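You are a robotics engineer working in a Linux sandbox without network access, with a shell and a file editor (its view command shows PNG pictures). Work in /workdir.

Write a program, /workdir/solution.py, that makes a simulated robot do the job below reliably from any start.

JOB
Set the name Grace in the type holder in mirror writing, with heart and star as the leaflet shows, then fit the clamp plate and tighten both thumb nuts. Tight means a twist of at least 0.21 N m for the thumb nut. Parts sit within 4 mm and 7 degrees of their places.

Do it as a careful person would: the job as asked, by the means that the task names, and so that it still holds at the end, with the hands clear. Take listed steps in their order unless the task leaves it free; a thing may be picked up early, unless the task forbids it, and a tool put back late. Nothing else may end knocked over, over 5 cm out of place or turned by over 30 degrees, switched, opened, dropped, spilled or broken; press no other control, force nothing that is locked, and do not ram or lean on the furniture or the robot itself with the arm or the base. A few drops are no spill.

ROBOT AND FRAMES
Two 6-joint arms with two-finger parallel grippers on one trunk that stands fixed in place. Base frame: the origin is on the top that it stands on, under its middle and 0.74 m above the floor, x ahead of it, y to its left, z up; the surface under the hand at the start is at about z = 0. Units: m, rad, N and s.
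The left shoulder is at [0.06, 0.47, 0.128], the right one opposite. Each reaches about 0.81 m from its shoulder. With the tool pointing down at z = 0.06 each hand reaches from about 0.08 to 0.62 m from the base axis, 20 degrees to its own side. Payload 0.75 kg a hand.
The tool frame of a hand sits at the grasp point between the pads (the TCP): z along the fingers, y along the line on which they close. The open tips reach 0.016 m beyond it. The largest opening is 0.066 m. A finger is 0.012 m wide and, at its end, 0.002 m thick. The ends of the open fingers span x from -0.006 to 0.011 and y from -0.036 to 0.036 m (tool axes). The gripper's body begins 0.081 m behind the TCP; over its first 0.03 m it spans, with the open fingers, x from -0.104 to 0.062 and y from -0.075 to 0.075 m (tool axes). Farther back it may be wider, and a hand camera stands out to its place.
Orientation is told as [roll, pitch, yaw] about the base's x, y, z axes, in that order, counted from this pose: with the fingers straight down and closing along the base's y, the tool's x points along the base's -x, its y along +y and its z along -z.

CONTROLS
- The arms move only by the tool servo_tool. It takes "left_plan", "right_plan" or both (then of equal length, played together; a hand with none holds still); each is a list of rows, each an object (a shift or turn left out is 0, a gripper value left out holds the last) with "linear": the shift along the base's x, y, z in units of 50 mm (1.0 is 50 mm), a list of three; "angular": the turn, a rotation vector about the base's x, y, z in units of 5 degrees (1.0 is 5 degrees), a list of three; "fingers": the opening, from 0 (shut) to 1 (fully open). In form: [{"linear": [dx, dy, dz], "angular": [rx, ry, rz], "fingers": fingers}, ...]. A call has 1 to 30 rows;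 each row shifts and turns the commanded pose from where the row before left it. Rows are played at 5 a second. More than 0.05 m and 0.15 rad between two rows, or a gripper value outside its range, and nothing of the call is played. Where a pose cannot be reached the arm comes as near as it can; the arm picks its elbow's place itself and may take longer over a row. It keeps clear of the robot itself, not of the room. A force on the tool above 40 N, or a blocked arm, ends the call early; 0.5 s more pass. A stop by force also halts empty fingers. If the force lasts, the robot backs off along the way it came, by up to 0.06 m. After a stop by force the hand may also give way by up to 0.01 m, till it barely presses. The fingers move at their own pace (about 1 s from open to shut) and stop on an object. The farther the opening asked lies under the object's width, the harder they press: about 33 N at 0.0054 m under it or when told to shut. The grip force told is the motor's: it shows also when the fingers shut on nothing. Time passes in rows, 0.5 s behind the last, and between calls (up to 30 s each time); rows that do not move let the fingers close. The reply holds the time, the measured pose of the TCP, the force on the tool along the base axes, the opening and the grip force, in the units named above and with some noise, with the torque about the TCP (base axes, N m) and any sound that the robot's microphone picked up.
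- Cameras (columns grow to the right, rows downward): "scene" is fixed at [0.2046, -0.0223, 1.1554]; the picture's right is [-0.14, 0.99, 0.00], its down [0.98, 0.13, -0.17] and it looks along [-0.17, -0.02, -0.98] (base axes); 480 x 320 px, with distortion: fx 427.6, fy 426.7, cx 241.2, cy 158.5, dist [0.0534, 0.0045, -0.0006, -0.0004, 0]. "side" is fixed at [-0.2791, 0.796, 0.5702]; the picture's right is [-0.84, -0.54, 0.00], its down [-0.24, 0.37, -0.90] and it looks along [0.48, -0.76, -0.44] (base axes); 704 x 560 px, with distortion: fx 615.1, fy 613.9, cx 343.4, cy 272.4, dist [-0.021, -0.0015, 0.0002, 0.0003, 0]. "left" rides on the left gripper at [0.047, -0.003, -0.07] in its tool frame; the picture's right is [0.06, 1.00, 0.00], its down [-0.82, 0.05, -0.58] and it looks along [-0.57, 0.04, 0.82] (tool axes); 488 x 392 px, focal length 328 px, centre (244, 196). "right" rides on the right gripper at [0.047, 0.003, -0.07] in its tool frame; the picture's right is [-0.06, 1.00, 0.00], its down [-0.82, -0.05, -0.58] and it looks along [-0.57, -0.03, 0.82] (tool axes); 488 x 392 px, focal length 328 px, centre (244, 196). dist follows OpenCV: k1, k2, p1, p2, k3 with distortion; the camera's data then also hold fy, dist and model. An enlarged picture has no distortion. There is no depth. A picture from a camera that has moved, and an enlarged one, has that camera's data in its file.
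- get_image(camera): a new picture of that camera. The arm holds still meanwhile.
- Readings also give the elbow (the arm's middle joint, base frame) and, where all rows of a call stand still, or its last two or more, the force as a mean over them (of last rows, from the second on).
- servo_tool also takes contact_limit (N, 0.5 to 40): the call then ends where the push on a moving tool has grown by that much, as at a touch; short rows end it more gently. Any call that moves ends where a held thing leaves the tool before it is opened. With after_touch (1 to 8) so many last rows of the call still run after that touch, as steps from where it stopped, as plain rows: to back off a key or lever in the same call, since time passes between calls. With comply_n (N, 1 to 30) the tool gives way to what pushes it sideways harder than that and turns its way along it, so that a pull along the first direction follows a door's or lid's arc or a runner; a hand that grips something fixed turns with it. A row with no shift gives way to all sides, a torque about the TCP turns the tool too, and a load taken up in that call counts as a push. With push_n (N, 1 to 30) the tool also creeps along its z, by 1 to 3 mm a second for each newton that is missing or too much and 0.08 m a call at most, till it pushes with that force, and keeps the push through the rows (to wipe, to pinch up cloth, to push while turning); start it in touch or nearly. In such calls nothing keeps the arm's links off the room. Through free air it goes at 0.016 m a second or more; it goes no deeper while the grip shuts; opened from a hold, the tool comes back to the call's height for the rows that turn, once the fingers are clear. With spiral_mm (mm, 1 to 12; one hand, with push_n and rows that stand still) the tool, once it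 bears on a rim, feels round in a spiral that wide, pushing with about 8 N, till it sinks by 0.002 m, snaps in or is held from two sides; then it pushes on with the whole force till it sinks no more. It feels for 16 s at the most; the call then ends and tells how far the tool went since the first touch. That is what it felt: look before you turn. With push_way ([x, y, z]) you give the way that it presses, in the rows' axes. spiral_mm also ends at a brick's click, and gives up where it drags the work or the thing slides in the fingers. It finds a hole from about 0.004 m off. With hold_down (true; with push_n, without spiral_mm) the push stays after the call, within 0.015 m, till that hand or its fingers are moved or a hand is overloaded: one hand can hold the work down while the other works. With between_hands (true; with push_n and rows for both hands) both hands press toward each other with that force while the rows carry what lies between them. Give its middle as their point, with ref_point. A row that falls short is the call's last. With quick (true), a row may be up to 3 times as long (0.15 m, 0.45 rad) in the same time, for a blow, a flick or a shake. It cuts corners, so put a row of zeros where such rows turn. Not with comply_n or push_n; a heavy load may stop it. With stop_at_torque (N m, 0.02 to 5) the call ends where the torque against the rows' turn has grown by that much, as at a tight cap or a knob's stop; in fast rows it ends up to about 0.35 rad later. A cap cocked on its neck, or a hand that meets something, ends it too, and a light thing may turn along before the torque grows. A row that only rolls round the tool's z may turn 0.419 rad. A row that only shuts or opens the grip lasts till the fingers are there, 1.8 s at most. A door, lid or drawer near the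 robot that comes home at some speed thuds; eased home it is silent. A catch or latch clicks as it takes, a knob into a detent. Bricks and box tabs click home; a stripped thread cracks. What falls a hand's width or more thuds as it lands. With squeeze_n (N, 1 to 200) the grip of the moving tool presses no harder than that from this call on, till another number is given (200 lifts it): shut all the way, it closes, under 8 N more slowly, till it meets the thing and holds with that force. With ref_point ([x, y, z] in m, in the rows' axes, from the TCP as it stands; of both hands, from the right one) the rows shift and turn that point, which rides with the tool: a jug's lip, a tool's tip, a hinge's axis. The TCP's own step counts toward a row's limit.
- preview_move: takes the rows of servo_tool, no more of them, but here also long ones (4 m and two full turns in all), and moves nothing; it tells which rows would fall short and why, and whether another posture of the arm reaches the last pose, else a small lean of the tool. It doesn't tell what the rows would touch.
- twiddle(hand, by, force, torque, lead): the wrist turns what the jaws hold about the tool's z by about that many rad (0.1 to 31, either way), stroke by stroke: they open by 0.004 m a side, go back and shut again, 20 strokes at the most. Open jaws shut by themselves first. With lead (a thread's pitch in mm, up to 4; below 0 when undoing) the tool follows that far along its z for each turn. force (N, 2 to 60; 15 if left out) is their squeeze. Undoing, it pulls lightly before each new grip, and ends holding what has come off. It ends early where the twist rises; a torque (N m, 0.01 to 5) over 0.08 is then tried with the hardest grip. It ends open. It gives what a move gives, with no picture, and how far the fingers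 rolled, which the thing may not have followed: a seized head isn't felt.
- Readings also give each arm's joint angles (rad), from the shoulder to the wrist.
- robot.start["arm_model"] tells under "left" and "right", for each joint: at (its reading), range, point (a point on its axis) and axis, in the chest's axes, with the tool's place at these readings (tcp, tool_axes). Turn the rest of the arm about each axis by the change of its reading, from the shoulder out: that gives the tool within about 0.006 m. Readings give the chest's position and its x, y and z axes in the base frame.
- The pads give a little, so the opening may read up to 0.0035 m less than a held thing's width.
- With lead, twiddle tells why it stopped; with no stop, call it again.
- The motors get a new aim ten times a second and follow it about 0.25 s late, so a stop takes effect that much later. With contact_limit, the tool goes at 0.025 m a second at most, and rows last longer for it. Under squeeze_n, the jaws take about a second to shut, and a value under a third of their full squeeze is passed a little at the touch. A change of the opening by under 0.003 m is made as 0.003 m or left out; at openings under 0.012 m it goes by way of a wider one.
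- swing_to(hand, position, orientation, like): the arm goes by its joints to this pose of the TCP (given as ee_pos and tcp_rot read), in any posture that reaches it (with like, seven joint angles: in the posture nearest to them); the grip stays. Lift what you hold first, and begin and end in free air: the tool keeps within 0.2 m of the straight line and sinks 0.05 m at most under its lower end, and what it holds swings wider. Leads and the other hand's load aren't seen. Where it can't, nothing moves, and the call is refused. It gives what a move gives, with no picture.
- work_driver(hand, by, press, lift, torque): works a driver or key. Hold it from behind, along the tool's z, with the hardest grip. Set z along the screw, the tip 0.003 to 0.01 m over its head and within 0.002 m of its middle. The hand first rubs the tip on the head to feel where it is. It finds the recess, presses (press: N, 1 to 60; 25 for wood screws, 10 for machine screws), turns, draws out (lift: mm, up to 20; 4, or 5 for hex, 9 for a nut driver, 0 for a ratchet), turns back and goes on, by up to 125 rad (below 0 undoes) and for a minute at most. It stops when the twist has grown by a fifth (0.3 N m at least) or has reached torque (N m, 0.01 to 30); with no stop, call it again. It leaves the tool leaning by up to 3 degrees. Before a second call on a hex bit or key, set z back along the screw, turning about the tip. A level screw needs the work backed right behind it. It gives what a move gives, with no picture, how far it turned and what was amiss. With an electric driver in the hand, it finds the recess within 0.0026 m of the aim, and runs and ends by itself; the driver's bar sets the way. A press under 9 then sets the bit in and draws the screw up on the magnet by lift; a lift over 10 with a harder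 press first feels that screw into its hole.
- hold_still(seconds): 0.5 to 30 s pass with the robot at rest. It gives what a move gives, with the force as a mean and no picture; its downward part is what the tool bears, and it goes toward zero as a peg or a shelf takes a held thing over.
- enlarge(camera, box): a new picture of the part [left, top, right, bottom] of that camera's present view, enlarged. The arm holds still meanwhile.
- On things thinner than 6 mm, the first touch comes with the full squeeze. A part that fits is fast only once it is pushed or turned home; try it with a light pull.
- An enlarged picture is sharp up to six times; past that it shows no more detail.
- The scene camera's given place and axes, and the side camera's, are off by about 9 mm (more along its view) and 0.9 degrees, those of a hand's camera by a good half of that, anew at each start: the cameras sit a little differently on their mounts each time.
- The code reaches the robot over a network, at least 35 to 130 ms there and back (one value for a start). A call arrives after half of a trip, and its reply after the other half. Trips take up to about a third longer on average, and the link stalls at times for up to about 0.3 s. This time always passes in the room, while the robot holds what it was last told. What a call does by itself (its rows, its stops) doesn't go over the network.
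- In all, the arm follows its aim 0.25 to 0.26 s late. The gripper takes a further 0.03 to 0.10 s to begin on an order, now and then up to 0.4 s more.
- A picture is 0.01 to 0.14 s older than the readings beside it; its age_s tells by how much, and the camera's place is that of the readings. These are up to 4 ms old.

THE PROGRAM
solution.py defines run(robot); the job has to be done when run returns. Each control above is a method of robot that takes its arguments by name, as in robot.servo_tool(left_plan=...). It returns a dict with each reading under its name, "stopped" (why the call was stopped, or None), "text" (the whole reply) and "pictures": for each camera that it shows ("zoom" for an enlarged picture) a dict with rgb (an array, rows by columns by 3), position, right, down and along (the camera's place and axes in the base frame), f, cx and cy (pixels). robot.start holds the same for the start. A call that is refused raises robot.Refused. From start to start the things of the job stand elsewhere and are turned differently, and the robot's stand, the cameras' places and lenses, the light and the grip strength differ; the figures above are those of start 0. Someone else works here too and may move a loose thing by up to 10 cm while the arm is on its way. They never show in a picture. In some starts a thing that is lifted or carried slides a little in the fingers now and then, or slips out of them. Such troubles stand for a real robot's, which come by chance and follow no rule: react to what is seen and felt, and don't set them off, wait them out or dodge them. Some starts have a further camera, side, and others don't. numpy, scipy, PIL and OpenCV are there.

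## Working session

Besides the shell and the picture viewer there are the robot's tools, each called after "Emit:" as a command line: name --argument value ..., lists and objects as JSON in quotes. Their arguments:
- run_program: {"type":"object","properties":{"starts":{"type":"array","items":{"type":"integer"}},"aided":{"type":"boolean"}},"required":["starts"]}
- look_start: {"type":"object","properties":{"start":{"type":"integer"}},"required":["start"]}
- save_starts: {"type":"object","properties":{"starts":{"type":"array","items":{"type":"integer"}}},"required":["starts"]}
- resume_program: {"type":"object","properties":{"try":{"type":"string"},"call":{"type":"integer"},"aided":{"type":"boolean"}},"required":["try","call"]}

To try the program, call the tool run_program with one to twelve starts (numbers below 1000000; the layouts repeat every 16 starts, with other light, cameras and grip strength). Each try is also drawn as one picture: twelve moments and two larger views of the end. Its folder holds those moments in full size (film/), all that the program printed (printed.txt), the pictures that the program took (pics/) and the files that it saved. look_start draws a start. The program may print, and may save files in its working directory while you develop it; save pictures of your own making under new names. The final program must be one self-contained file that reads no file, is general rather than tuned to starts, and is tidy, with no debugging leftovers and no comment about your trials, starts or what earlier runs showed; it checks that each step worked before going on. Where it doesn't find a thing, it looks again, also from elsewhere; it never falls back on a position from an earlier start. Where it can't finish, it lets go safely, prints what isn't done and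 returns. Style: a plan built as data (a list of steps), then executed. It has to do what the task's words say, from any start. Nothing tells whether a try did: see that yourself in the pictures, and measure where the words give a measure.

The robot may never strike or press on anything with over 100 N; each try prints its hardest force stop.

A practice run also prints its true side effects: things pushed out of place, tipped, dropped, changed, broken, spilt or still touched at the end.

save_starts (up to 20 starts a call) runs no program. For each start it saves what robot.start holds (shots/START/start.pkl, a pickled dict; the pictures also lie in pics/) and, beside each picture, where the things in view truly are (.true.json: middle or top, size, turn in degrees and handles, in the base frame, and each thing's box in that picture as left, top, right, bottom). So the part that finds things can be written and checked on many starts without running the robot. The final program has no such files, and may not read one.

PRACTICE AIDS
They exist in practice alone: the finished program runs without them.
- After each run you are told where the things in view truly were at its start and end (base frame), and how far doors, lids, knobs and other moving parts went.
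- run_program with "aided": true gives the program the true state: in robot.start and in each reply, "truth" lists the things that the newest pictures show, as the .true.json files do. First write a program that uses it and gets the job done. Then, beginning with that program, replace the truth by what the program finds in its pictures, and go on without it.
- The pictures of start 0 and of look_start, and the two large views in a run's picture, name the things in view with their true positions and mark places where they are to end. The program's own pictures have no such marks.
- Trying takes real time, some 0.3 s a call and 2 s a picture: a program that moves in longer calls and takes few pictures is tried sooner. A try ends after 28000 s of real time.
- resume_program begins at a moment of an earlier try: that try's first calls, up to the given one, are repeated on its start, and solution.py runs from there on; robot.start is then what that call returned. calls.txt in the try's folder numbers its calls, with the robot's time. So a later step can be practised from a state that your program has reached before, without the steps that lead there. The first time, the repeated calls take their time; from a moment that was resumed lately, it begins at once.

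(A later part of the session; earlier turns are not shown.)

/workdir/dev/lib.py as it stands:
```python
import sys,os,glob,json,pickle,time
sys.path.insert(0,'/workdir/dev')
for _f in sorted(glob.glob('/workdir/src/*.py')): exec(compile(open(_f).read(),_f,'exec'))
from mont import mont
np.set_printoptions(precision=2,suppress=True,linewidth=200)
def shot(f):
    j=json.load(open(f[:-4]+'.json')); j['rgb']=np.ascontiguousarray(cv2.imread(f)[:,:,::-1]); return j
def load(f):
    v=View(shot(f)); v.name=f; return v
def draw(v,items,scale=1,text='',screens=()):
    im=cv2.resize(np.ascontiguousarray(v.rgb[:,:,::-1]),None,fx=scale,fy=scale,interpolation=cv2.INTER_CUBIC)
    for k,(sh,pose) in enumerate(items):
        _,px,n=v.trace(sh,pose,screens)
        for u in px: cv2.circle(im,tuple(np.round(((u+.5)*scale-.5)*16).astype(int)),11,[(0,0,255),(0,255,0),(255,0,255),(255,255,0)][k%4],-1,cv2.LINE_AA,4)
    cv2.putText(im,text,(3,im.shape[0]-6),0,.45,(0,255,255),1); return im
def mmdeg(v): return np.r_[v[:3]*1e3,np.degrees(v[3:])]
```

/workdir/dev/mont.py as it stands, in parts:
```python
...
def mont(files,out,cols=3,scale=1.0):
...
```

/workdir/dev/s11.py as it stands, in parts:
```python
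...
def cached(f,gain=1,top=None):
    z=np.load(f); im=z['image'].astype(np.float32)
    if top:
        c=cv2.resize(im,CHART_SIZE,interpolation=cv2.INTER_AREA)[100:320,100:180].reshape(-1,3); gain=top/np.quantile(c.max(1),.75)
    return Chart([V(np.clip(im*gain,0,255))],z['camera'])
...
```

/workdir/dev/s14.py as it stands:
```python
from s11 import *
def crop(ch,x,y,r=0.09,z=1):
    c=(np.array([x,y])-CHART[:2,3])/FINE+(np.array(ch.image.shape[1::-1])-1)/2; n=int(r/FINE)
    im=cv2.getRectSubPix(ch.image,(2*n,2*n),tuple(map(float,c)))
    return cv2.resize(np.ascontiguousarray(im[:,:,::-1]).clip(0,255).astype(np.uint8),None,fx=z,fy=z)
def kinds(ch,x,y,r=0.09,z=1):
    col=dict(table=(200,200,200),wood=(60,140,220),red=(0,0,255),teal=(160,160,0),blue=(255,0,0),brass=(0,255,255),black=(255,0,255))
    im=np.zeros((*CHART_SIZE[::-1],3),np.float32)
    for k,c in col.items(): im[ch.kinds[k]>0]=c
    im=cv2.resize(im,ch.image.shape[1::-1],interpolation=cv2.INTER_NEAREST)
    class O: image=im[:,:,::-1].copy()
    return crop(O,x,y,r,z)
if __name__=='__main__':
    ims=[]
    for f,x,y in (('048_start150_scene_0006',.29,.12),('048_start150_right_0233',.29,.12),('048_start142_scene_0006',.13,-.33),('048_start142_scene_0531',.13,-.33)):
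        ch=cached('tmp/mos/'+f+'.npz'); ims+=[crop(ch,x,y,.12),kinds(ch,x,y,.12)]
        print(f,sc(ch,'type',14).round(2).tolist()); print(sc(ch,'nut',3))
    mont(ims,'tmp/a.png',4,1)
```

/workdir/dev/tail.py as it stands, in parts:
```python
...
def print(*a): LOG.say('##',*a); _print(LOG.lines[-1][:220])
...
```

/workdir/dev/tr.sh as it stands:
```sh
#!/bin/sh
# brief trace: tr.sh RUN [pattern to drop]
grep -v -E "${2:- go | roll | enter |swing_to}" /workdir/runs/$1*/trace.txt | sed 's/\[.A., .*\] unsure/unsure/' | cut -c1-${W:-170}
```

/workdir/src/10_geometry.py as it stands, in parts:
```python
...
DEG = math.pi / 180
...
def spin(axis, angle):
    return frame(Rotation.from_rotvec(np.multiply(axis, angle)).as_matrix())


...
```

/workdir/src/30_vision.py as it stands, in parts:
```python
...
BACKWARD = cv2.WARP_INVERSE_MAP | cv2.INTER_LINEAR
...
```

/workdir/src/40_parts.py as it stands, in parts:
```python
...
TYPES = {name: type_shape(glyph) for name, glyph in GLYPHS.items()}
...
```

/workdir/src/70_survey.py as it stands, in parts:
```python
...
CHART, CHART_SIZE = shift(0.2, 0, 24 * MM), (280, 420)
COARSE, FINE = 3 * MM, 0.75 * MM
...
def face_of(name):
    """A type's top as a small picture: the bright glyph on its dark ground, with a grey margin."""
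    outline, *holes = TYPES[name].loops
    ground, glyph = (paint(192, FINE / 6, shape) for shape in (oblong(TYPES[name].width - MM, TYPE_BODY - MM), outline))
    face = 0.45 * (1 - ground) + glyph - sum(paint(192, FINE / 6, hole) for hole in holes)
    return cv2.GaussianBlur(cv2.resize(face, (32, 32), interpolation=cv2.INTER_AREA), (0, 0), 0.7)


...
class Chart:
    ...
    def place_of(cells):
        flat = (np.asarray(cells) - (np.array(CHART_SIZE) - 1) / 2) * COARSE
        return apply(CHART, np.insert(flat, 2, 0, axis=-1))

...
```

```bash
cd /workdir && cat dev/s11.py; cat dev/show.py dev/v1.py; for s in 141 144 150; do echo == $s; sh dev/tr.sh 050_start$s | grep -n -E "##|inspect" | head -30; done
```

```text
# detection scores on cached mosaics with synthetic gain: python3 dev/s11.py GAINS part parts
from lib import *
cv2.setNumThreads(1)
class V:
    def __init__(s,im): s.im=im
    def flatten(s,*a): return s.im,s.im.any(2)
def cached(f,gain=1,top=None):
    z=np.load(f); im=z['image'].astype(np.float32)
    if top:
        c=cv2.resize(im,CHART_SIZE,interpolation=cv2.INTER_AREA)[100:320,100:180].reshape(-1,3); gain=top/np.quantile(c.max(1),.75)
    return Chart([V(np.clip(im*gain,0,255))],z['camera'])
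def sc(ch,k,n,yaws=[0.0]):
    b=np.max([np.prod([ch.share(*a,y) for a in SKETCHES[k]],0) for y in yaws],0); o=[]
    for _ in range(n): _,v,_,c=cv2.minMaxLoc(b); o.append((v,*(ch.place_of(c)[:2]*100))); cv2.circle(b,c,8 if len(yaws)==1 else 45,0,-1)
    return np.array(o)
def firsts():
    F={}
    for f in sorted(glob.glob('tmp/mos/*scene*')): F.setdefault(f.split('_scene')[0],f)
    return list(F.values())
if __name__=='__main__':
    tops=[float(a) for a in sys.argv[1].split(',')]
    for f in firsts()[int(sys.argv[2])::int(sys.argv[3])]:
        row=f[12:20]
        for t in tops:
            ch=cached(f,top=t); h=sc(ch,'holder',1,[y for _,y in ch.holder] or [0]); p=sc(ch,'plate',2,np.arange(45)*4*DEG); n=sc(ch,'nut',3)
            s,q=ch.free_spot([np.array([.06,k,0]) for k in(.47,-.47)],.055)
            row+=' | H%.2f P%.2f %.2f N%.2f %.2f %.2f s%.0f,%.0f %.0f'%(h[0,0],*p[:,0],*n[:,0],*s[:2,3]*100,q*1e3)
        print(row,flush=True)
# python3 dev/show.py RUN [first last [scale cols]] : list fits; overlay pictures
from lib import *
def getshape(n): return SHAPES[n] if n in SHAPES else globals()[n]
def loadrun(d):
    L,N=pickle.load(open(d+'/log.pkl','rb')); F=[f for f in sorted(glob.glob(d+'/pics/*.png'),key=lambda f:int(os.path.basename(f).split('_')[0])) if not os.path.basename(f).startswith('000')]
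    I=[i for i,l in enumerate(L) if l[0] in('get_image','enlarge') and 'refused' not in l[2]]
    return L,[n for n in N if isinstance(n,dict) and n['kind']=='fit'],dict(zip(I,F[-len(I):]))
if __name__=='__main__':
    d=glob.glob('runs/'+sys.argv[1]+'*')[0]; L,N,P=loadrun(d); a,b=(int(sys.argv[2]),int(sys.argv[3])) if len(sys.argv)>3 else (0,9999)
    sc=float(sys.argv[4]) if len(sys.argv)>4 else 1; cols=int(sys.argv[5]) if len(sys.argv)>5 else 4; ims=[]
    for i in sorted(P):
        if not a<=i<=b: continue
        v=load(P[i]); ns=[n for n in N if n['call']==i]
        if ns: v.clear=cv2.imdecode(ns[0]['clear'],0)
        im=cv2.resize(np.ascontiguousarray(v.rgb[:,:,::-1]),None,fx=sc,fy=sc,interpolation=cv2.INTER_CUBIC)
        for k,n in enumerate(ns):
            f=Fit(*n['fit']); print(i,n['shape'],round(f.share,2),f.count,mmdeg(untwist(invert(n['guess'])@f.pose)),'sig',mmdeg(np.sqrt(np.diag(n['doubt']))).round(1),round(n['cpu'],1))
            _,px,_=v.trace(getshape(n['shape']),f.pose,[(getshape(s),p) for s,p in n['screens']])
            for u in px: cv2.circle(im,tuple(np.round(((u+.5)*sc-.5)*16).astype(int)),10,[(0,0,255),(0,255,0),(255,0,255),(255,255,0)][k%4],-1,cv2.LINE_AA,4)
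        cv2.putText(im,'%d '%i+' '.join('%s %.2f'%(n['shape'],n['fit'][1]) for n in ns[:5]),(3,im.shape[0]-6),0,.45,(0,255,255),1); ims.append(im)
    if ims: mont(ims[:16],'tmp/a.png',cols,1)
# python3 dev/v1.py RUN scale cols calls... : raw pictures, cropped round the middle
from show import *
d=glob.glob('runs/'+sys.argv[1]+'*')[0]; L,N,P=loadrun(d); sc=float(sys.argv[2]); ims=[]
for c in map(int,sys.argv[4:]):
    i=min(k for k in P if k>=c); im=cv2.imread(P[i])[20:280,110:380]; im=cv2.resize(im,None,fx=sc,fy=sc,interpolation=cv2.INTER_CUBIC); cv2.putText(im,str(i),(3,15),0,.5,(0,255,255),1); ims.append(im)
mont(ims,'tmp/a.png',int(sys.argv[3]),1)
== 141
10:53 t72 ## set the type star: dropped on purpose at [-43.  -0.   7.]
21:161 t195 ## set the type E: dropped on purpose at [-29.   2.  21.]
31:302 t342 ## set the type E: cannot find E
41:442 t492 ## set the type E: cannot find E
51:582 t642 ## set the type E: cannot find E
61:722 t793 ## set the type E: cannot find E
71:862 t941 ## set the type E: cannot find E
81:1002 t1088 ## set the type E: cannot find E
91:1142 t1239 ## set the type E: cannot find E
101:1282 t1390 ## set the type E: cannot find E
111:1422 t1540 ## set the type E: cannot find E
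113:1424 t1554 ## Not done: set the type E; set the type C; set the type A; set the type R; set the type G; measure the gap that is left; set the type heart; measure the row;
== 144
13:82 t107 ## set the type star: dropped on purpose at [-43.  -1.  12.]
25:230 t262 ## set the type E: dropped on purpose at [-141.   81.   26.]
39:361 t424 ## set the type C: the right arm was stopped: stopped in row 4 (right hand): the held thing left the tool; the commanded pose is now the measured one
41:399 t472   inspect C on its side [232. -56.  -1.  -1.   0.  93.] {'C': (0.32, 0.32, 0.32), 'side': (0.94, 0.99, 0.88), ' end': (0.6, 0.65, 0.54), 'head': (0.52, 0.47, 0.5
46:455 t558   inspect C [ 379.  283.   -3.    2.   -1. -123.] {'C': (0.82, 0.79, 0.84), 'side': (0.37, 0.4, 0.34), ' end': (0.46, 0.5, 0.41), 'head': (0.47, 0.47, 0.47)}
53:518 t646 ## set the type C: dropped on purpose at [-11.  -0.  23.]
63:669 t802 ## set the type C: cannot find C
73:819 t959 ## set the type C: cannot find C
83:969 t1116 ## set the type C: cannot find C
93:1119 t1277 ## set the type C: cannot find C
103:1269 t1437 ## set the type C: cannot find C
113:1419 t1598 ## set the type C: cannot find C
123:1569 t1756 ## set the type C: cannot find C
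133:1719 t1914 ## set the type C: cannot find C
135:1721 t1928 ## Not done: set the type C; set the type A; set the type R; set the type G; measure the gap that is left; set the type heart; measure the row; fit the clamp p
== 150
10:48 t69 ## set the type star: dropped on purpose at [-208.  -44.   33.]
15:98 t144 ## set the type star: star is not where it was
23:173 t247 ## set the type E: dropped on purpose at [-144.  -86.  -14.]
33:267 t373 ## set the type C: dropped on purpose at [-110. -111.   34.]
43:355 t494 ## set the type A: dropped on purpose at [-60. -19.  37.]
51:429 t590 ## set the type R: dropped on purpose at [-147.  -85.  -17.]
62:531 t724 ## set the type G: dropped on purpose at [ -1. -89.  41.]
76:637 t869 ## set the type heart: dropped on purpose at [59. -0. 23.]
80:679 t931 ## set the type heart: the right arm was stopped: stopped in row 5 (right hand): the held thing left the tool; the commanded pose is now the measured one
90:812 t1081 ## set the type heart: cannot find heart
100:944 t1236 ## set the type heart: cannot find heart
110:1076 t1395 ## set the type heart: cannot find heart
120:1208 t1554 ## set the type heart: cannot find heart
130:1340 t1712 ## set the type heart: cannot find heart
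140:1472 t1869 ## set the type heart: cannot find heart
150:1604 t2026 ## set the type heart: cannot find heart
160:1736 t2178 ## set the type heart: cannot find heart
162:1738 t2192 ## Not done: set the type heart; measure the row; fit the clamp plate; screw on the far nut; screw on the near nut; tighten the far nut; tighten the near nut
```

```bash
cd /workdir && cat > dev/s16.py <<'E'
from s14 import *
ims=[]
for f,x,y in (('050_start141_scene_0171',.294,-.172),('050_start144_scene_0528',.1,-.092),('050_start150_scene_0689',.251,-.203)):
    ch=cached('tmp/mos/'+f+'.npz'); ims+=[crop(ch,x,y,.06,2)]
    bright=ch.image[...,:2].sum(2)
    c0=(np.array([x,y])-CHART[:2,3])/COARSE+(np.array(CHART_SIZE)-1)/2
    best={}
    for yaw in np.arange(72)*5*DEG:
        turn=spin(Z,yaw)[:2,:2]; corner=(c0+.5)*COARSE/FINE-.5-turn@(49.5,49.5)
        patch=cv2.warpAffine(bright,np.c_[turn,corner],(100,100),flags=BACKWARD)
        for n in TYPES:
            _,s,_,at=cv2.minMaxLoc(cv2.matchTemplate(patch,face_of(n),cv2.TM_CCOEFF_NORMED))
            p=ch.place_of(c0+turn@np.subtract(at,34)*FINE/COARSE)[:2]
            best[n]=max(best.get(n,(0,)),(round(s,2),round(yaw/DEG),*(p*1e3).round()))
    print(f,best, ch.holder)
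mont(ims,'tmp/a.png',3,1)
E
python3 dev/s16.py; ls tmp/mos | grep 050
```

```text
050_start141_scene_0171 {'A': (0.4, 125, np.float64(302.0), np.float64(-141.0)), 'B': (0.42, 80, np.float64(281.0), np.float64(-173.0)), 'C': (0.44, 75, np.float64(298.0), np.float64(-150.0)), 'E': (0.46, 265, np.float64(282.0), np.float64(-167.0)), 'G': (0.36, 295, np.float64(286.0), np.float64(-164.0)), 'K': (0.51, 215, np.float64(302.0), np.float64(-140.0)), 'R': (0.45, 210, np.float64(303.0), np.float64(-141.0)), 'heart': (0.69, 20, np.float64(301.0), np.float64(-143.0)), 'star': (0.86, 200, np.float64(301.0), np.float64(-142.0))} [(array([171, 145]), np.float64(4.71238898038469))]
050_start144_scene_0528 {'A': (0.42, 20, np.float64(104.0), np.float64(-93.0)), 'B': (0.31, 180, np.float64(104.0), np.float64(-87.0)), 'C': (0.36, 295, np.float64(91.0), np.float64(-124.0)), 'E': (0.4, 180, np.float64(104.0), np.float64(-89.0)), 'G': (0.37, 235, np.float64(108.0), np.float64(-86.0)), 'K': (0.41, 45, np.float64(101.0), np.float64(-93.0)), 'R': (0.33, 55, np.float64(99.0), np.float64(-92.0)), 'heart': (0.53, 280, np.float64(98.0), np.float64(-89.0)), 'star': (0.42, 115, np.float64(99.0), np.float64(-89.0))} [(array([ 96, 178]), np.float64(4.71238898038469))]
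050_start150_scene_0689 {'A': (0.44, 85, np.float64(263.0), np.float64(-200.0)), 'B': (0.42, 85, np.float64(257.0), np.float64(-183.0)), 'C': (0.66, 270, np.float64(258.0), np.float64(-184.0)), 'E': (0.44, 275, np.float64(258.0), np.float64(-186.0)), 'G': (0.84, 270, np.float64(258.0), np.float64(-184.0)), 'K': (0.47, 300, np.float64(261.0), np.float64(-189.0)), 'R': (0.42, 10, np.float64(262.0), np.float64(-201.0)), 'heart': (0.67, 285, np.float64(262.0), np.float64(-200.0)), 'star': (0.59, 95, np.float64(262.0), np.float64(-200.0))} [(array([156, 158]), np.float64(4.71238898038469))]
034_start102_scene_0504.npz
034_start103_scene_0501.npz
044_start130_right_0504.npz
050_start141_left_0268.npz
050_start141_left_0281.npz
050_start141_left_0294.npz
050_start141_right_0216.npz
050_start141_right_0229.npz
050_start141_right_0242.npz
050_start141_right_0255.npz
050_start141_right_0356.npz
050_start141_right_0369.npz
050_start141_right_0382.npz
050_start141_scene_0006.npz
050_start141_scene_0063.npz
050_start141_scene_0171.npz
050_start141_scene_0193.npz
050_start141_scene_0311.npz
050_start141_scene_0333.npz
050_start144_left_0635.npz
050_start144_right_0147.npz
050_start144_right_0160.npz
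050_start144_right_0173.npz
050_start144_right_0583.npz
050_start144_right_0596.npz
050_start144_right_0609.npz
050_start144_right_0622.npz
050_start144_scene_0006.npz
050_start144_scene_0092.npz
050_start144_scene_0119.npz
050_start144_scene_0240.npz
050_start144_scene_0371.npz
050_start144_scene_0470.npz
050_start144_scene_0528.npz
050_start144_scene_0555.npz
050_start147_right_0776.npz
050_start147_right_0789.npz
050_start147_right_0802.npz
050_start147_scene_0006.npz
050_start147_scene_0087.npz
050_start147_scene_0174.npz
050_start147_scene_0211.npz
050_start147_scene_0353.npz
050_start147_scene_0449.npz
050_start147_scene_0520.npz
050_start147_scene_0652.npz
050_start147_scene_0737.npz
050_start147_scene_0756.npz
050_start147_scene_0890.npz
050_start147_scene_0931.npz
050_start147_scene_0969.npz
050_start150_left_0778.npz
050_start150_right_0726.npz
050_start150_right_0739.npz
050_start150_right_0752.npz
050_start150_right_0765.npz
050_start150_scene_0006.npz
050_start150_scene_0058.npz
050_start150_scene_0107.npz
050_start150_scene_0183.npz
050_start150_scene_0277.npz
050_start150_scene_0365.npz
050_start150_scene_0445.npz
050_start150_scene_0541.npz
050_start150_scene_0647.npz
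050_start150_scene_0689.npz
050_start150_scene_0707.npz
```

View /workdir/tmp/a.png

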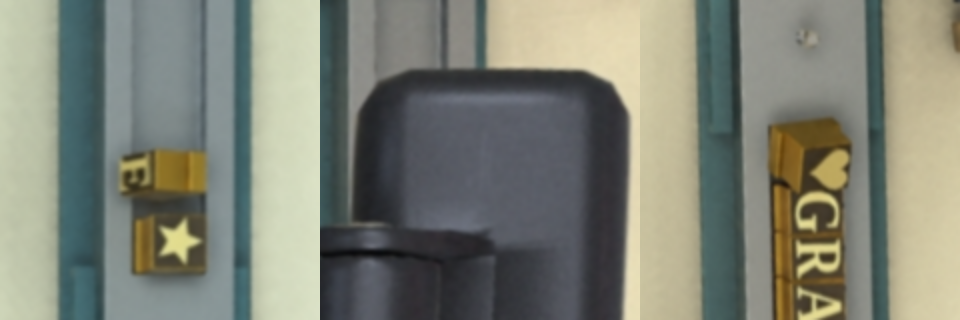

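```bash
cd /workdir && cat src/20_shapes.py src/30_vision.py; grep -v -E '^\s+"|^\s+\(' src/40_parts.py | cut -c1-140
```

```text
# ------------------------------------------------------------------ edge models

# An edge is a row of sample points. Each holds its place, the normals of the two faces that meet there, the mix
# of colours that rises across it toward the second normal (zero: any change), and whether it shows only as outline.
ANY, DARK, BRIGHT = np.zeros(3), np.ones(3) / 1.7, -np.ones(3) / 1.7
BRASS, GLYPH, INLAY, NAVY = np.array([(-0.4, -0.4, 0.8), (0, 0, -1), (0.8, 0.6, 0), (0.8, 0.45, -0.4)])


def edge(start, end, first, second, tone, outline, pitch):
    count = max(1, round(math.dist(start, end) / pitch))
    places = np.linspace(start, end, 2 * count + 1)[1::2]
    return np.c_[places, np.tile(np.r_[first, second, tone, outline], (count, 1))]


def sides_of(polygon):
    """Ends and outward normal of each side of a counter-clockwise polygon."""
    for a, b in zip(polygon, np.roll(polygon, -1, axis=0)):
        yield a, b, unit(np.array([b[1] - a[1], a[0] - b[0], 0]))


def rim(polygon, z, tone, pitch, outline=False, face=Z):
    """The edges round a level face."""
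    return np.vstack([edge((*a, z), (*b, z), face, out, tone, outline, pitch) for a, b, out in sides_of(polygon)])


def uprights(polygon, low, high, tone, pitch):
    """The upright edges at a polygon's corners."""
    sides = list(sides_of(polygon))
    return np.vstack([edge((*a, low), (*a, high), before[2], out, tone, True, pitch)
                      for before, (a, _, out) in zip(np.roll(np.array(sides, object), 1, axis=0), sides)])


def prism(polygon, low, high, tone, pitch):
    """The outline of an upright prism."""
    return np.vstack([rim(polygon, high, tone, pitch, True), rim(polygon, low, tone, pitch, True, -Z),
                      uprights(polygon, low, high, tone, pitch)])


def oblong(length, width):
    return np.array([(-1, -1), (1, -1), (1, 1), (-1, 1)]) * (length / 2, width / 2)


def ring(radius, x=0.0, corners=24):
    angles = np.arange(corners) * 2 * math.pi / corners
    return np.c_[x + radius * np.cos(angles), radius * np.sin(angles)]


def block(length, width, low, high, x=0.0, y=0.0):
    return np.array([(x - length / 2, y - width / 2, low), (x + length / 2, y + width / 2, high)])


def walls(outer, inner, low, high):
    """Four blocks round an oblong opening."""
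    end, side = (outer[0] - inner[0]) / 2, (outer[1] - inner[1]) / 2
    return ([block(end, outer[1], low, high, x=s * (inner[0] + end) / 2) for s in (-1, 1)]
            + [block(outer[0], side, low, high, y=s * (inner[1] + side) / 2) for s in (-1, 1)])


class Shape:
    """A thing's edges and solid blocks, which lie at `rest` in its own frame.
    `top` is the level at which it is searched for, `enough` the share of its edges by which it is recognised."""

    def __init__(self, edges, blocks=(), top=0.0, grain=MM, rest=np.eye(4), enough=0.55):
        table = np.vstack(edges)
        self.points, self.tone, self.outline = apply(rest, table[:, :3]), table[:, 9:12], table[:, 12] > 0
        self.first, self.second = (table[:, i:i + 3] @ rest[:3, :3].T for i in (3, 6))
        self.ways = unit(np.cross(self.first, self.second))
        self.blocks, self.top, self.grain, self.rest = np.reshape(blocks, (-1, 2, 3)), top, grain, rest
        self.radius, self.enough = np.linalg.norm(self.points[:, :2], axis=1).max(), enough

    def hides(self, pose, points, eye=(0, 0, 0)):
        """Which points lie behind the thing, or in it, when it has this pose."""
        points, eye = (apply(invert(pose @ self.rest), each) for each in (points, eye))
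        ray = np.where(abs(eye - points) < 1e-9, 1e-9, eye - points)[:, None]
        low, high = ((self.blocks[:, side] + inset * MM - points[:, None]) / ray
                     for side, inset in enumerate((0.15, -0.15)))
        enter, leave = np.minimum(low, high).max(2), np.maximum(low, high).min(2)
        return ((enter < leave) & (leave > 0) & (enter < 1)).any(1)

    def visible(self, eye):
        """The indices of the edge points that show from the eye."""
        ray = eye - self.points
        one, two = (self.first * ray).sum(1) > 0, (self.second * ray).sum(1) > 0
        index = np.flatnonzero(np.where(self.outline, one != two, one | two))
        return index[~self.hides(np.eye(4), self.points[index], eye)]


def tipped(points, angle):
    """The pose of a thing made of these points that is turned about its y and touches the ground."""
    return shift(z=-apply(spin(Y, angle), points)[:, 2].min()) @ spin(Y, angle)


# ------------------------------------------------------------------ pictures

# A shape's pose, the share and the count of its edge points that were found, and how firmly they fix that pose.
Fit = namedtuple("Fit", "pose share count information")
FAINTEST_EDGE = 0.018
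BACKWARD = cv2.WARP_INVERSE_MAP | cv2.INTER_LINEAR


class View:
    """One picture as a pinhole camera. Poses given to it are in that camera's frame."""

    def __init__(self, shot):
        self.rgb, self.focal = shot["rgb"], shot["f"]
        self.centre = np.array([shot["cx"], shot["cy"]]) - 0.5
        if "dist" in shot:
            lens = [np.array([[shot["f"], 0, self.centre[0]], [0, f, self.centre[1]], [0, 0, 1]])
                    for f in (shot["fy"], shot["f"])]
            self.rgb = cv2.undistort(self.rgb, lens[0], np.array(shot["dist"], float), None, lens[1])
        self.told = frame(squared([shot["right"], shot["down"], shot["along"]]), shot["position"])
        self.image = cv2.GaussianBlur(self.rgb.astype(np.float32), (0, 0), 0.8)
        self.clear = np.zeros(self.rgb.shape[:2], np.uint8)
        self.clear[3:-3, 3:-3] = 1

    def project(self, points):
        return points[..., :2] / np.maximum(points[..., 2:], 5 * MM) * self.focal + self.centre

    def blank(self, points):
        """Leave out the part of the picture that a convex body covers."""
        hull = cv2.convexHull(np.clip(self.project(points), -2e4, 2e4).astype(np.int32))
        cv2.fillConvexPoly(self.clear, hull, 0)
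        cv2.polylines(self.clear, [hull], True, 0, 7)

    def sample(self, pixels):
        pixels = np.clip(pixels, -9, 9999).astype(np.float32)
        return cv2.remap(self.image, pixels[..., 0], pixels[..., 1], cv2.INTER_LINEAR)

    def shows(self, pixels):
        cells = np.clip(np.round(pixels), 0, np.array(self.clear.shape[::-1]) - 1).astype(int)
        return self.clear[cells[..., 1], cells[..., 0]] > 0

    def trace(self, shape, pose, screens=()):
        """Index, pixel and outward normal of each edge point of the shape that this picture should show."""
        eye = invert(pose)[:3, 3]
        index = shape.visible(eye)
        points = apply(pose, shape.points[index])
        keep = self.shows(self.project(points))
        for other, place in screens:
            keep &= ~other.hides(place, points)
        index, points = index[keep], points[keep]
        across = np.cross(shape.points[index] - eye, shape.ways[index])
        across *= np.sign((across * shape.second[index]).sum(1))[:, None]
        return index, self.project(points), unit((across @ pose[:3, :3].T)[:, :2])

    def edges_near(self, pixels, normals, tones, reach):
        """How far along each normal the clearest edge lies, and its strength."""
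        steps = np.arange(-reach - 1, reach + 1.1, 0.5)
        line = pixels[:, None] + normals[:, None] * steps[:, None]
        aside = normals[:, None, ::-1] * (1.5, -1.5)
        colours = sum(self.sample(line + k * aside) for k in (-1, 0, 1)) / 3
        rise = colours[:, 2:] - colours[:, :-2]
        strength = np.where(tones.any(1)[:, None], np.einsum("ijk,ik->ij", rise, tones), np.linalg.norm(rise, axis=2))
        strength = strength / (colours.mean((1, 2))[:, None] + 40) * self.shows(line[:, 1:-1])
        before, peak, after = strength[:, :-2], strength[:, 1:-1], strength[:, 2:]
        merit = np.sqrt(np.maximum(peak, 0)) * (peak >= before) * (peak >= after)
        best = np.arange(len(pixels)), (merit * np.exp(-0.5 * (steps[2:-2] / reach) ** 2)).argmax(1)
        bend = np.minimum(before[best] - 2 * peak[best] + after[best], -1e-9)
        return steps[2:-2][best[1]] + np.clip((before[best] - after[best]) / bend / 4, -0.5, 0.5), merit[best] ** 2

    def flatten(self, plane, size, grain):
        """The picture as it lies on the xy plane of a frame, and where it is clear."""
        corner = plane @ shift(*(1 - np.array(size)) / 2 * grain)
        rays = np.c_[corner[:3, :2] * grain, corner[:3, 3]]
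        onto = np.r_[self.focal * rays[:2] + np.outer(self.centre, rays[2]), rays[2:]]
        ahead = np.add.outer(rays[2, 1] * np.arange(size[1]), rays[2, 0] * np.arange(size[0])) > -rays[2, 2]
        blur = 0.4 * grain * self.focal / np.linalg.norm(plane[:3, 3])
        image = cv2.GaussianBlur(self.image, (0, 0), blur) if blur > 0.7 else self.image
        return (cv2.warpPerspective(image, onto, size, flags=BACKWARD),
                (cv2.warpPerspective(self.clear, onto, size, flags=cv2.WARP_INVERSE_MAP) > 0) & ahead)


def fit(shape, view, guess, doubt, screens=(), reach=1.5 * MM, start=None):
    """Lay the shape's edges on those of the picture. `doubt` is the guess's covariance along the shape's own axes;
    `screens` are (shape, pose) pairs of things that may stand in front; `reach` is how far off the start may be."""
    pose, firmness = guess if start is None else start, np.linalg.inv(doubt)
    for stage in (1, 0.6, 0.35, 0.2, 0.1, 0):
        index, pixels, normals = view.trace(shape, pose, screens)
        if len(index) < 12:
            return Fit(guess, 0.0, 0, np.zeros((6, 6)))
        own = shape.points[index]
        span = np.clip(stage * reach * view.focal / np.median(apply(pose, own)[:, 2]), 2, 30)
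        offset, strength = view.edges_near(pixels, normals, shape.tone[index], round(span))
        lines = (normals * (pixels - view.centre)).sum(1) + offset
        weight = (strength > FAINTEST_EDGE) * np.minimum(strength / (4 * FAINTEST_EDGE), 1)
        for narrowing in (1, 0.6, 0.4, 0.3):
            points = apply(pose, own)
            along = (normals * points[:, :2]).sum(1) * view.focal / points[:, 2]
            slope = np.c_[normals * view.focal, -along] / points[:, 2:] @ pose[:3, :3]
            slope, miss = np.c_[slope, np.cross(own, slope)], lines - along
            trust = weight / (1 + (miss / (narrowing * span)) ** 2) ** 2 * min(1, 100 / len(own)) / (span / 2) ** 2
            information = slope.T * trust @ slope
            pull = slope.T @ (trust * miss) - firmness @ untwist(invert(guess) @ pose)
            pose = pose @ twist(np.linalg.solve(information + firmness, pull))
    count = int(((abs(miss) < 1) & (weight > 0)).sum())
    return Fit(pose, count / len(index), count, information)


def edge_maps(colours, clear):
    """Direction of the edges in a flattened picture: as rise of brightness, and doubled for edges of any kind."""
    gx, gy = (cv2.Sobel(np.log(colours + 20), cv2.CV_32F, *order) / 8 for order in ((1, 0), (0, 1)))
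    rise = np.dstack([gx.mean(2), gy.mean(2)])
    doubled = np.dstack([(gx * gx - gy * gy).mean(2), (2 * gx * gy).mean(2)])
    maps = np.dstack([rise / (np.linalg.norm(rise, axis=2, keepdims=True) + 0.04),
                      doubled / (np.linalg.norm(doubled, axis=2, keepdims=True) + 0.02 ** 2)])
    return maps * cv2.erode(clear.astype(np.uint8), np.ones((3, 3), np.uint8))[..., None]


def search(shape, view, guess, radius, variants, screens=(), keep=4):
    """The poses that match best when the variants of the guess slide over its plane by up to the radius."""
    plane = guess @ shift(z=shape.top)
    half = math.ceil(1.15 * shape.radius / shape.grain)
    slide = math.ceil(radius / shape.grain)
    maps = edge_maps(*view.flatten(plane, (2 * (half + slide) + 1,) * 2, shape.grain))
    eye, peaks = invert(plane)[:3, 3], []
    for pose in variants:
        index = shape.visible(invert(pose)[:3, 3])
        index = index[shape.points[index, 2] > shape.top - 0.3 * shape.radius]
        for other, place in screens:
            index = index[~other.hides(place, apply(pose, shape.points[index]))]
        onto = invert(plane) @ pose
        rays = apply(onto, shape.points[index]) - eye
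        across = np.cross(rays, shape.ways[index] @ onto[:3, :3].T)
        nx, ny = unit(across[:, :2] * np.sign((across * (shape.second[index] @ onto[:3, :3].T)).sum(1))[:, None]).T
        sign = np.sign(shape.tone[index].sum(1))
        marks = np.c_[sign * nx, sign * ny, (sign == 0) * (nx * nx - ny * ny), (sign == 0) * 2 * nx * ny]
        cells = np.round((eye - rays * eye[2] / rays[:, 2:])[:, :2] / shape.grain).astype(int) + half
        inside = ((cells >= 0) & (cells <= 2 * half)).all(1)
        stencil = np.zeros((2 * half + 1, 2 * half + 1, 4), np.float32)
        np.add.at(stencil, (cells[inside, 1], cells[inside, 0]), marks[inside] / max(len(index), 1))
        scores = cv2.matchTemplate(maps, cv2.GaussianBlur(stencil, (0, 0), 0.7), cv2.TM_CCORR)
        for _ in range(2):
            _, score, _, cell = cv2.minMaxLoc(scores)
            peaks.append((score, plane @ shift(*(np.subtract(cell, slide) * shape.grain)) @ onto))
            cv2.circle(scores, cell, 4, -1, -1)
    return sorted(peaks, key=lambda peak: -peak[0])[:keep]


def variants_of(shape, guess, turn, roll, rise):
    """The guess turned about its z and its x, and moved along the line of sight, by up to these amounts."""
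    def steps(limit, step):
        count = math.ceil(limit / step - 0.5)
        return np.linspace(-limit, limit, 2 * count + 1) if count > 0 else [0.0]
    fineness = 2.2 * shape.grain / shape.radius
    top = apply(guess, shape.top * Z)
    return [shift(*(unit(top) * depth)) @ guess @ spin(Z, yaw) @ spin(X, tilt) for yaw in steps(turn, fineness)
            for tilt in steps(roll, 13 * DEG) for depth in steps(rise, 2 * fineness * np.linalg.norm(top))]


def locate(shape, view, guess, doubt, screens=()):
    """The best fit of the shape anywhere that the doubt about the guess allows."""
    sigma = np.sqrt(np.diag(doubt))
    radius, reach = 3 * np.linalg.norm(sigma[:3]) / 1.4, 2.5 * shape.grain
    if radius <= reach:
        return fit(shape, view, guess, doubt, screens, radius)
    variants = variants_of(shape, guess, min(2.5 * sigma[5], math.pi), 2 * sigma[3], 2 * sigma[2])
    starts = [guess] + [pose for _, pose in search(shape, view, guess, radius, variants, screens)]
    fits = [fit(shape, view, guess, doubt, screens, reach, start) for start in starts]
    fits += [fit(shape, view, guess, doubt, screens, reach, found.pose) for found in fits if found.share > 0.4]
    return max(fits, key=lambda found: found.count)


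# ------------------------------------------------------------------ the parts

# Each type's face seen from above, in tenths of a millimetre: the outline, then its holes.
GLYPHS = {
}
TYPE_FOOT, TYPE_BODY, TYPE_SHOULDER, TYPE_NECK, TYPE_HEIGHT = np.multiply((26, 20.8, 7, 21.2, 23), MM)
HOLDER_SIZE, HOLDER_LEVEL = (231 * MM, 48.4 * MM), 26 * MM
SLOT_SIZE, SLOT_DEPTH = (127 * MM, 27.5 * MM), 8 * MM
STUD_OFFSET, STUD_RADIUS, STUD_HEIGHT = 97.5 * MM, 3 * MM, 16 * MM
PLATE_SIZE, PLATE_WINDOW, PLATE_HEIGHT = (230.7 * MM, 43.7 * MM), (129.6 * MM, 22.7 * MM), 5 * MM
NUT_RADIUS, HUB_RADIUS, NUT_HUB, NUT_HEIGHT = np.multiply((14, 8, 5, 16), MM)
CASE_FLOOR, FINGER_TIP = 5 * MM, 16.75 * MM


def type_shape(glyph):
    loops = [np.array([corner.split(",") for corner in loop.split()], float) * MM / 10 for loop in glyph.split("/")]
    width = np.ptp(loops[0][:, 0]) + 2.6 * MM
    foot, body = oblong(width, TYPE_FOOT), oblong(width, TYPE_BODY)
    feet = prism(foot, 0, TYPE_SHOULDER, BRASS, MM)
    edges = [rim(loop, TYPE_HEIGHT, GLYPH, MM) for loop in loops]
    edges += [rim(oblong(width - 1.2 * MM, TYPE_BODY - 1.2 * MM), TYPE_NECK, INLAY, MM),
              uprights(body, TYPE_SHOULDER, TYPE_NECK, BRASS, MM),
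              feet[(feet[:, 2] < TYPE_SHOULDER) | (abs(feet[:, 1]) > TYPE_BODY / 2)]]
    shape = Shape(edges, [block(width, TYPE_FOOT, 0, TYPE_SHOULDER), block(width, TYPE_BODY, 0, TYPE_NECK)],
                  TYPE_HEIGHT, 0.6 * MM)
    shape.width, shape.loops = width, loops
    return shape


def holder_shape():
    edges = [rim(oblong(*HOLDER_SIZE), 0, ANY, 2 * MM), rim(oblong(*SLOT_SIZE)[::-1], 0, ANY, 1.5 * MM)]
    for x in (-STUD_OFFSET, STUD_OFFSET):
        edges.append(uprights(ring(STUD_RADIUS, x), MM, STUD_HEIGHT - MM, ANY, MM))
    cradle = [block(258 * MM, 76 * MM, -HOLDER_LEVEL, -20 * MM), block(244 * MM, 61 * MM, -20 * MM, -10 * MM)]
    handle = block(125 * MM, 22 * MM, -20 * MM, -MM, x=178 * MM)
    return Shape(edges, walls(HOLDER_SIZE, SLOT_SIZE, -20 * MM, 0) + cradle + [handle], 0, 1.5 * MM)


def plate_shape():
    sill = rim(oblong(*PLATE_WINDOW)[::-1], 0, NAVY, 2 * MM, True, -Z)
    edges = [prism(oblong(*PLATE_SIZE), 0, PLATE_HEIGHT, NAVY, 2 * MM), sill[abs(sill[:, 1]) < 10 * MM],
             rim(oblong(*PLATE_WINDOW)[::-1], PLATE_HEIGHT, ANY, 2 * MM)]
    edges += [rim(ring(3.7 * MM, x, 12)[::-1], PLATE_HEIGHT, ANY, 2 * MM) for x in (-STUD_OFFSET, STUD_OFFSET)]
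    return Shape(edges, walls(PLATE_SIZE, PLATE_WINDOW, 0, PLATE_HEIGHT), PLATE_HEIGHT, 1.5 * MM)


def nut_drawing():
    low, high, chamfer, core = NUT_HUB, NUT_HEIGHT, 0.7 * MM, 26.6 * MM
    lobes = ring(1, corners=36) * np.tile([[NUT_RADIUS], [NUT_RADIUS - chamfer]], (18, 1))
    edges = [rim(lobes, high - chamfer, -GLYPH, MM, True), rim(lobes, low + chamfer, ANY, MM, True, -Z),
             uprights(ring(NUT_RADIUS - chamfer / 2), low + chamfer, high - chamfer, ANY, MM),
             rim(ring(3.3 * MM)[::-1], high, BRIGHT, MM)]
    blocks = [block(core * math.cos(angle), core * math.sin(angle), low, high) for angle in (0.3, 0.62, 0.95, 1.27)]
    return edges, blocks


def fallen_shape(edges, blocks, middle, turn, angle):
    that lies at `middle`."""
    rest, points = spin(Z, turn) @ shift(z=-middle), np.vstack(edges)[:, :3]
    rest = tipped(apply(rest, points), -angle) @ rest
    return Shape(edges, blocks, apply(rest, points)[:, 2].max() / 2, 0.7 * MM, rest, enough=0.45)


def fallen_type(shape, turn, angle):
    foot, body = oblong(shape.width, TYPE_FOOT), oblong(shape.width, TYPE_BODY)
    feet = prism(foot, 0, TYPE_SHOULDER, BRASS, MM)
    edges = [rim(body, TYPE_NECK, ANY, MM, True), uprights(body, TYPE_SHOULDER, TYPE_NECK, BRASS, MM),
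             feet[(feet[:, 2] < TYPE_SHOULDER) | (abs(feet[:, 1]) > TYPE_BODY / 2)]]
    return fallen_shape(edges, shape.blocks, 16 * MM, turn, angle)


def fallen_nut(angle):
    edges, blocks = nut_drawing()
    edges += [rim(ring(HUB_RADIUS), 0, ANY, MM, face=-Z), uprights(ring(HUB_RADIUS), 0, NUT_HUB, ANY, MM),
              rim(ring(3.3 * MM)[::-1], 0, BRIGHT, MM, face=-Z)]
    return fallen_shape(edges, blocks + [block(10 * MM, 10 * MM, 0, NUT_HUB)], 10.5 * MM, 0, angle)


def stud_shape():
    edges = [uprights(ring(STUD_RADIUS), PLATE_HEIGHT + MM, STUD_HEIGHT - 4 * MM, BRIGHT, 0.3 * MM),
             rim(ring(2 * MM), STUD_HEIGHT, ANY, MM)]
    return Shape(edges, (), STUD_HEIGHT, 0.5 * MM)


def finger_shape(opening):
    eye, edges = np.array([47, 0, -70]) * MM, []
    for side in (-1, 1):
        for start, end, outward, pitch in (((7, 0, 16.75), (-1, 0, 16.75), -side * Y, 0.5),
            a, b = (np.multiply(point, (MM, side * MM, MM)) + side * opening / 2 * Y for point in (start, end))
            normal = unit(np.cross(b - a, eye - a))
            facing = np.cross(normal, unit(b - a))
            edges.append(edge(a, b, facing * np.sign(facing @ (eye - a)), normal * np.sign(normal @ outward),
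                              DARK, False, pitch * MM))
    return Shape(edges)


def finger_bodies(opening):
    blade = [(7.9, 0, 17), (-2.1, 0, 17), (8.3, 3.8, 13.4), (-24, 6, -44), (18, 24, -34), (-24, 30, -44), (18, 6, -40)]
    root = [(x, y, z) for x in (-10, 23) for y in (5, 45) for z in (-37, -50)]
    return [np.multiply(body, (MM, side * MM, MM)) + side * opening / 2 * Y
            for side in (-1, 1) for body in (blade, root)]


TYPES = {name: type_shape(glyph) for name, glyph in GLYPHS.items()}
HOLDER, PLATE, NUT, STUD = holder_shape(), plate_shape(), Shape(*nut_drawing(), NUT_HEIGHT, 0.8 * MM), stud_shape()
```

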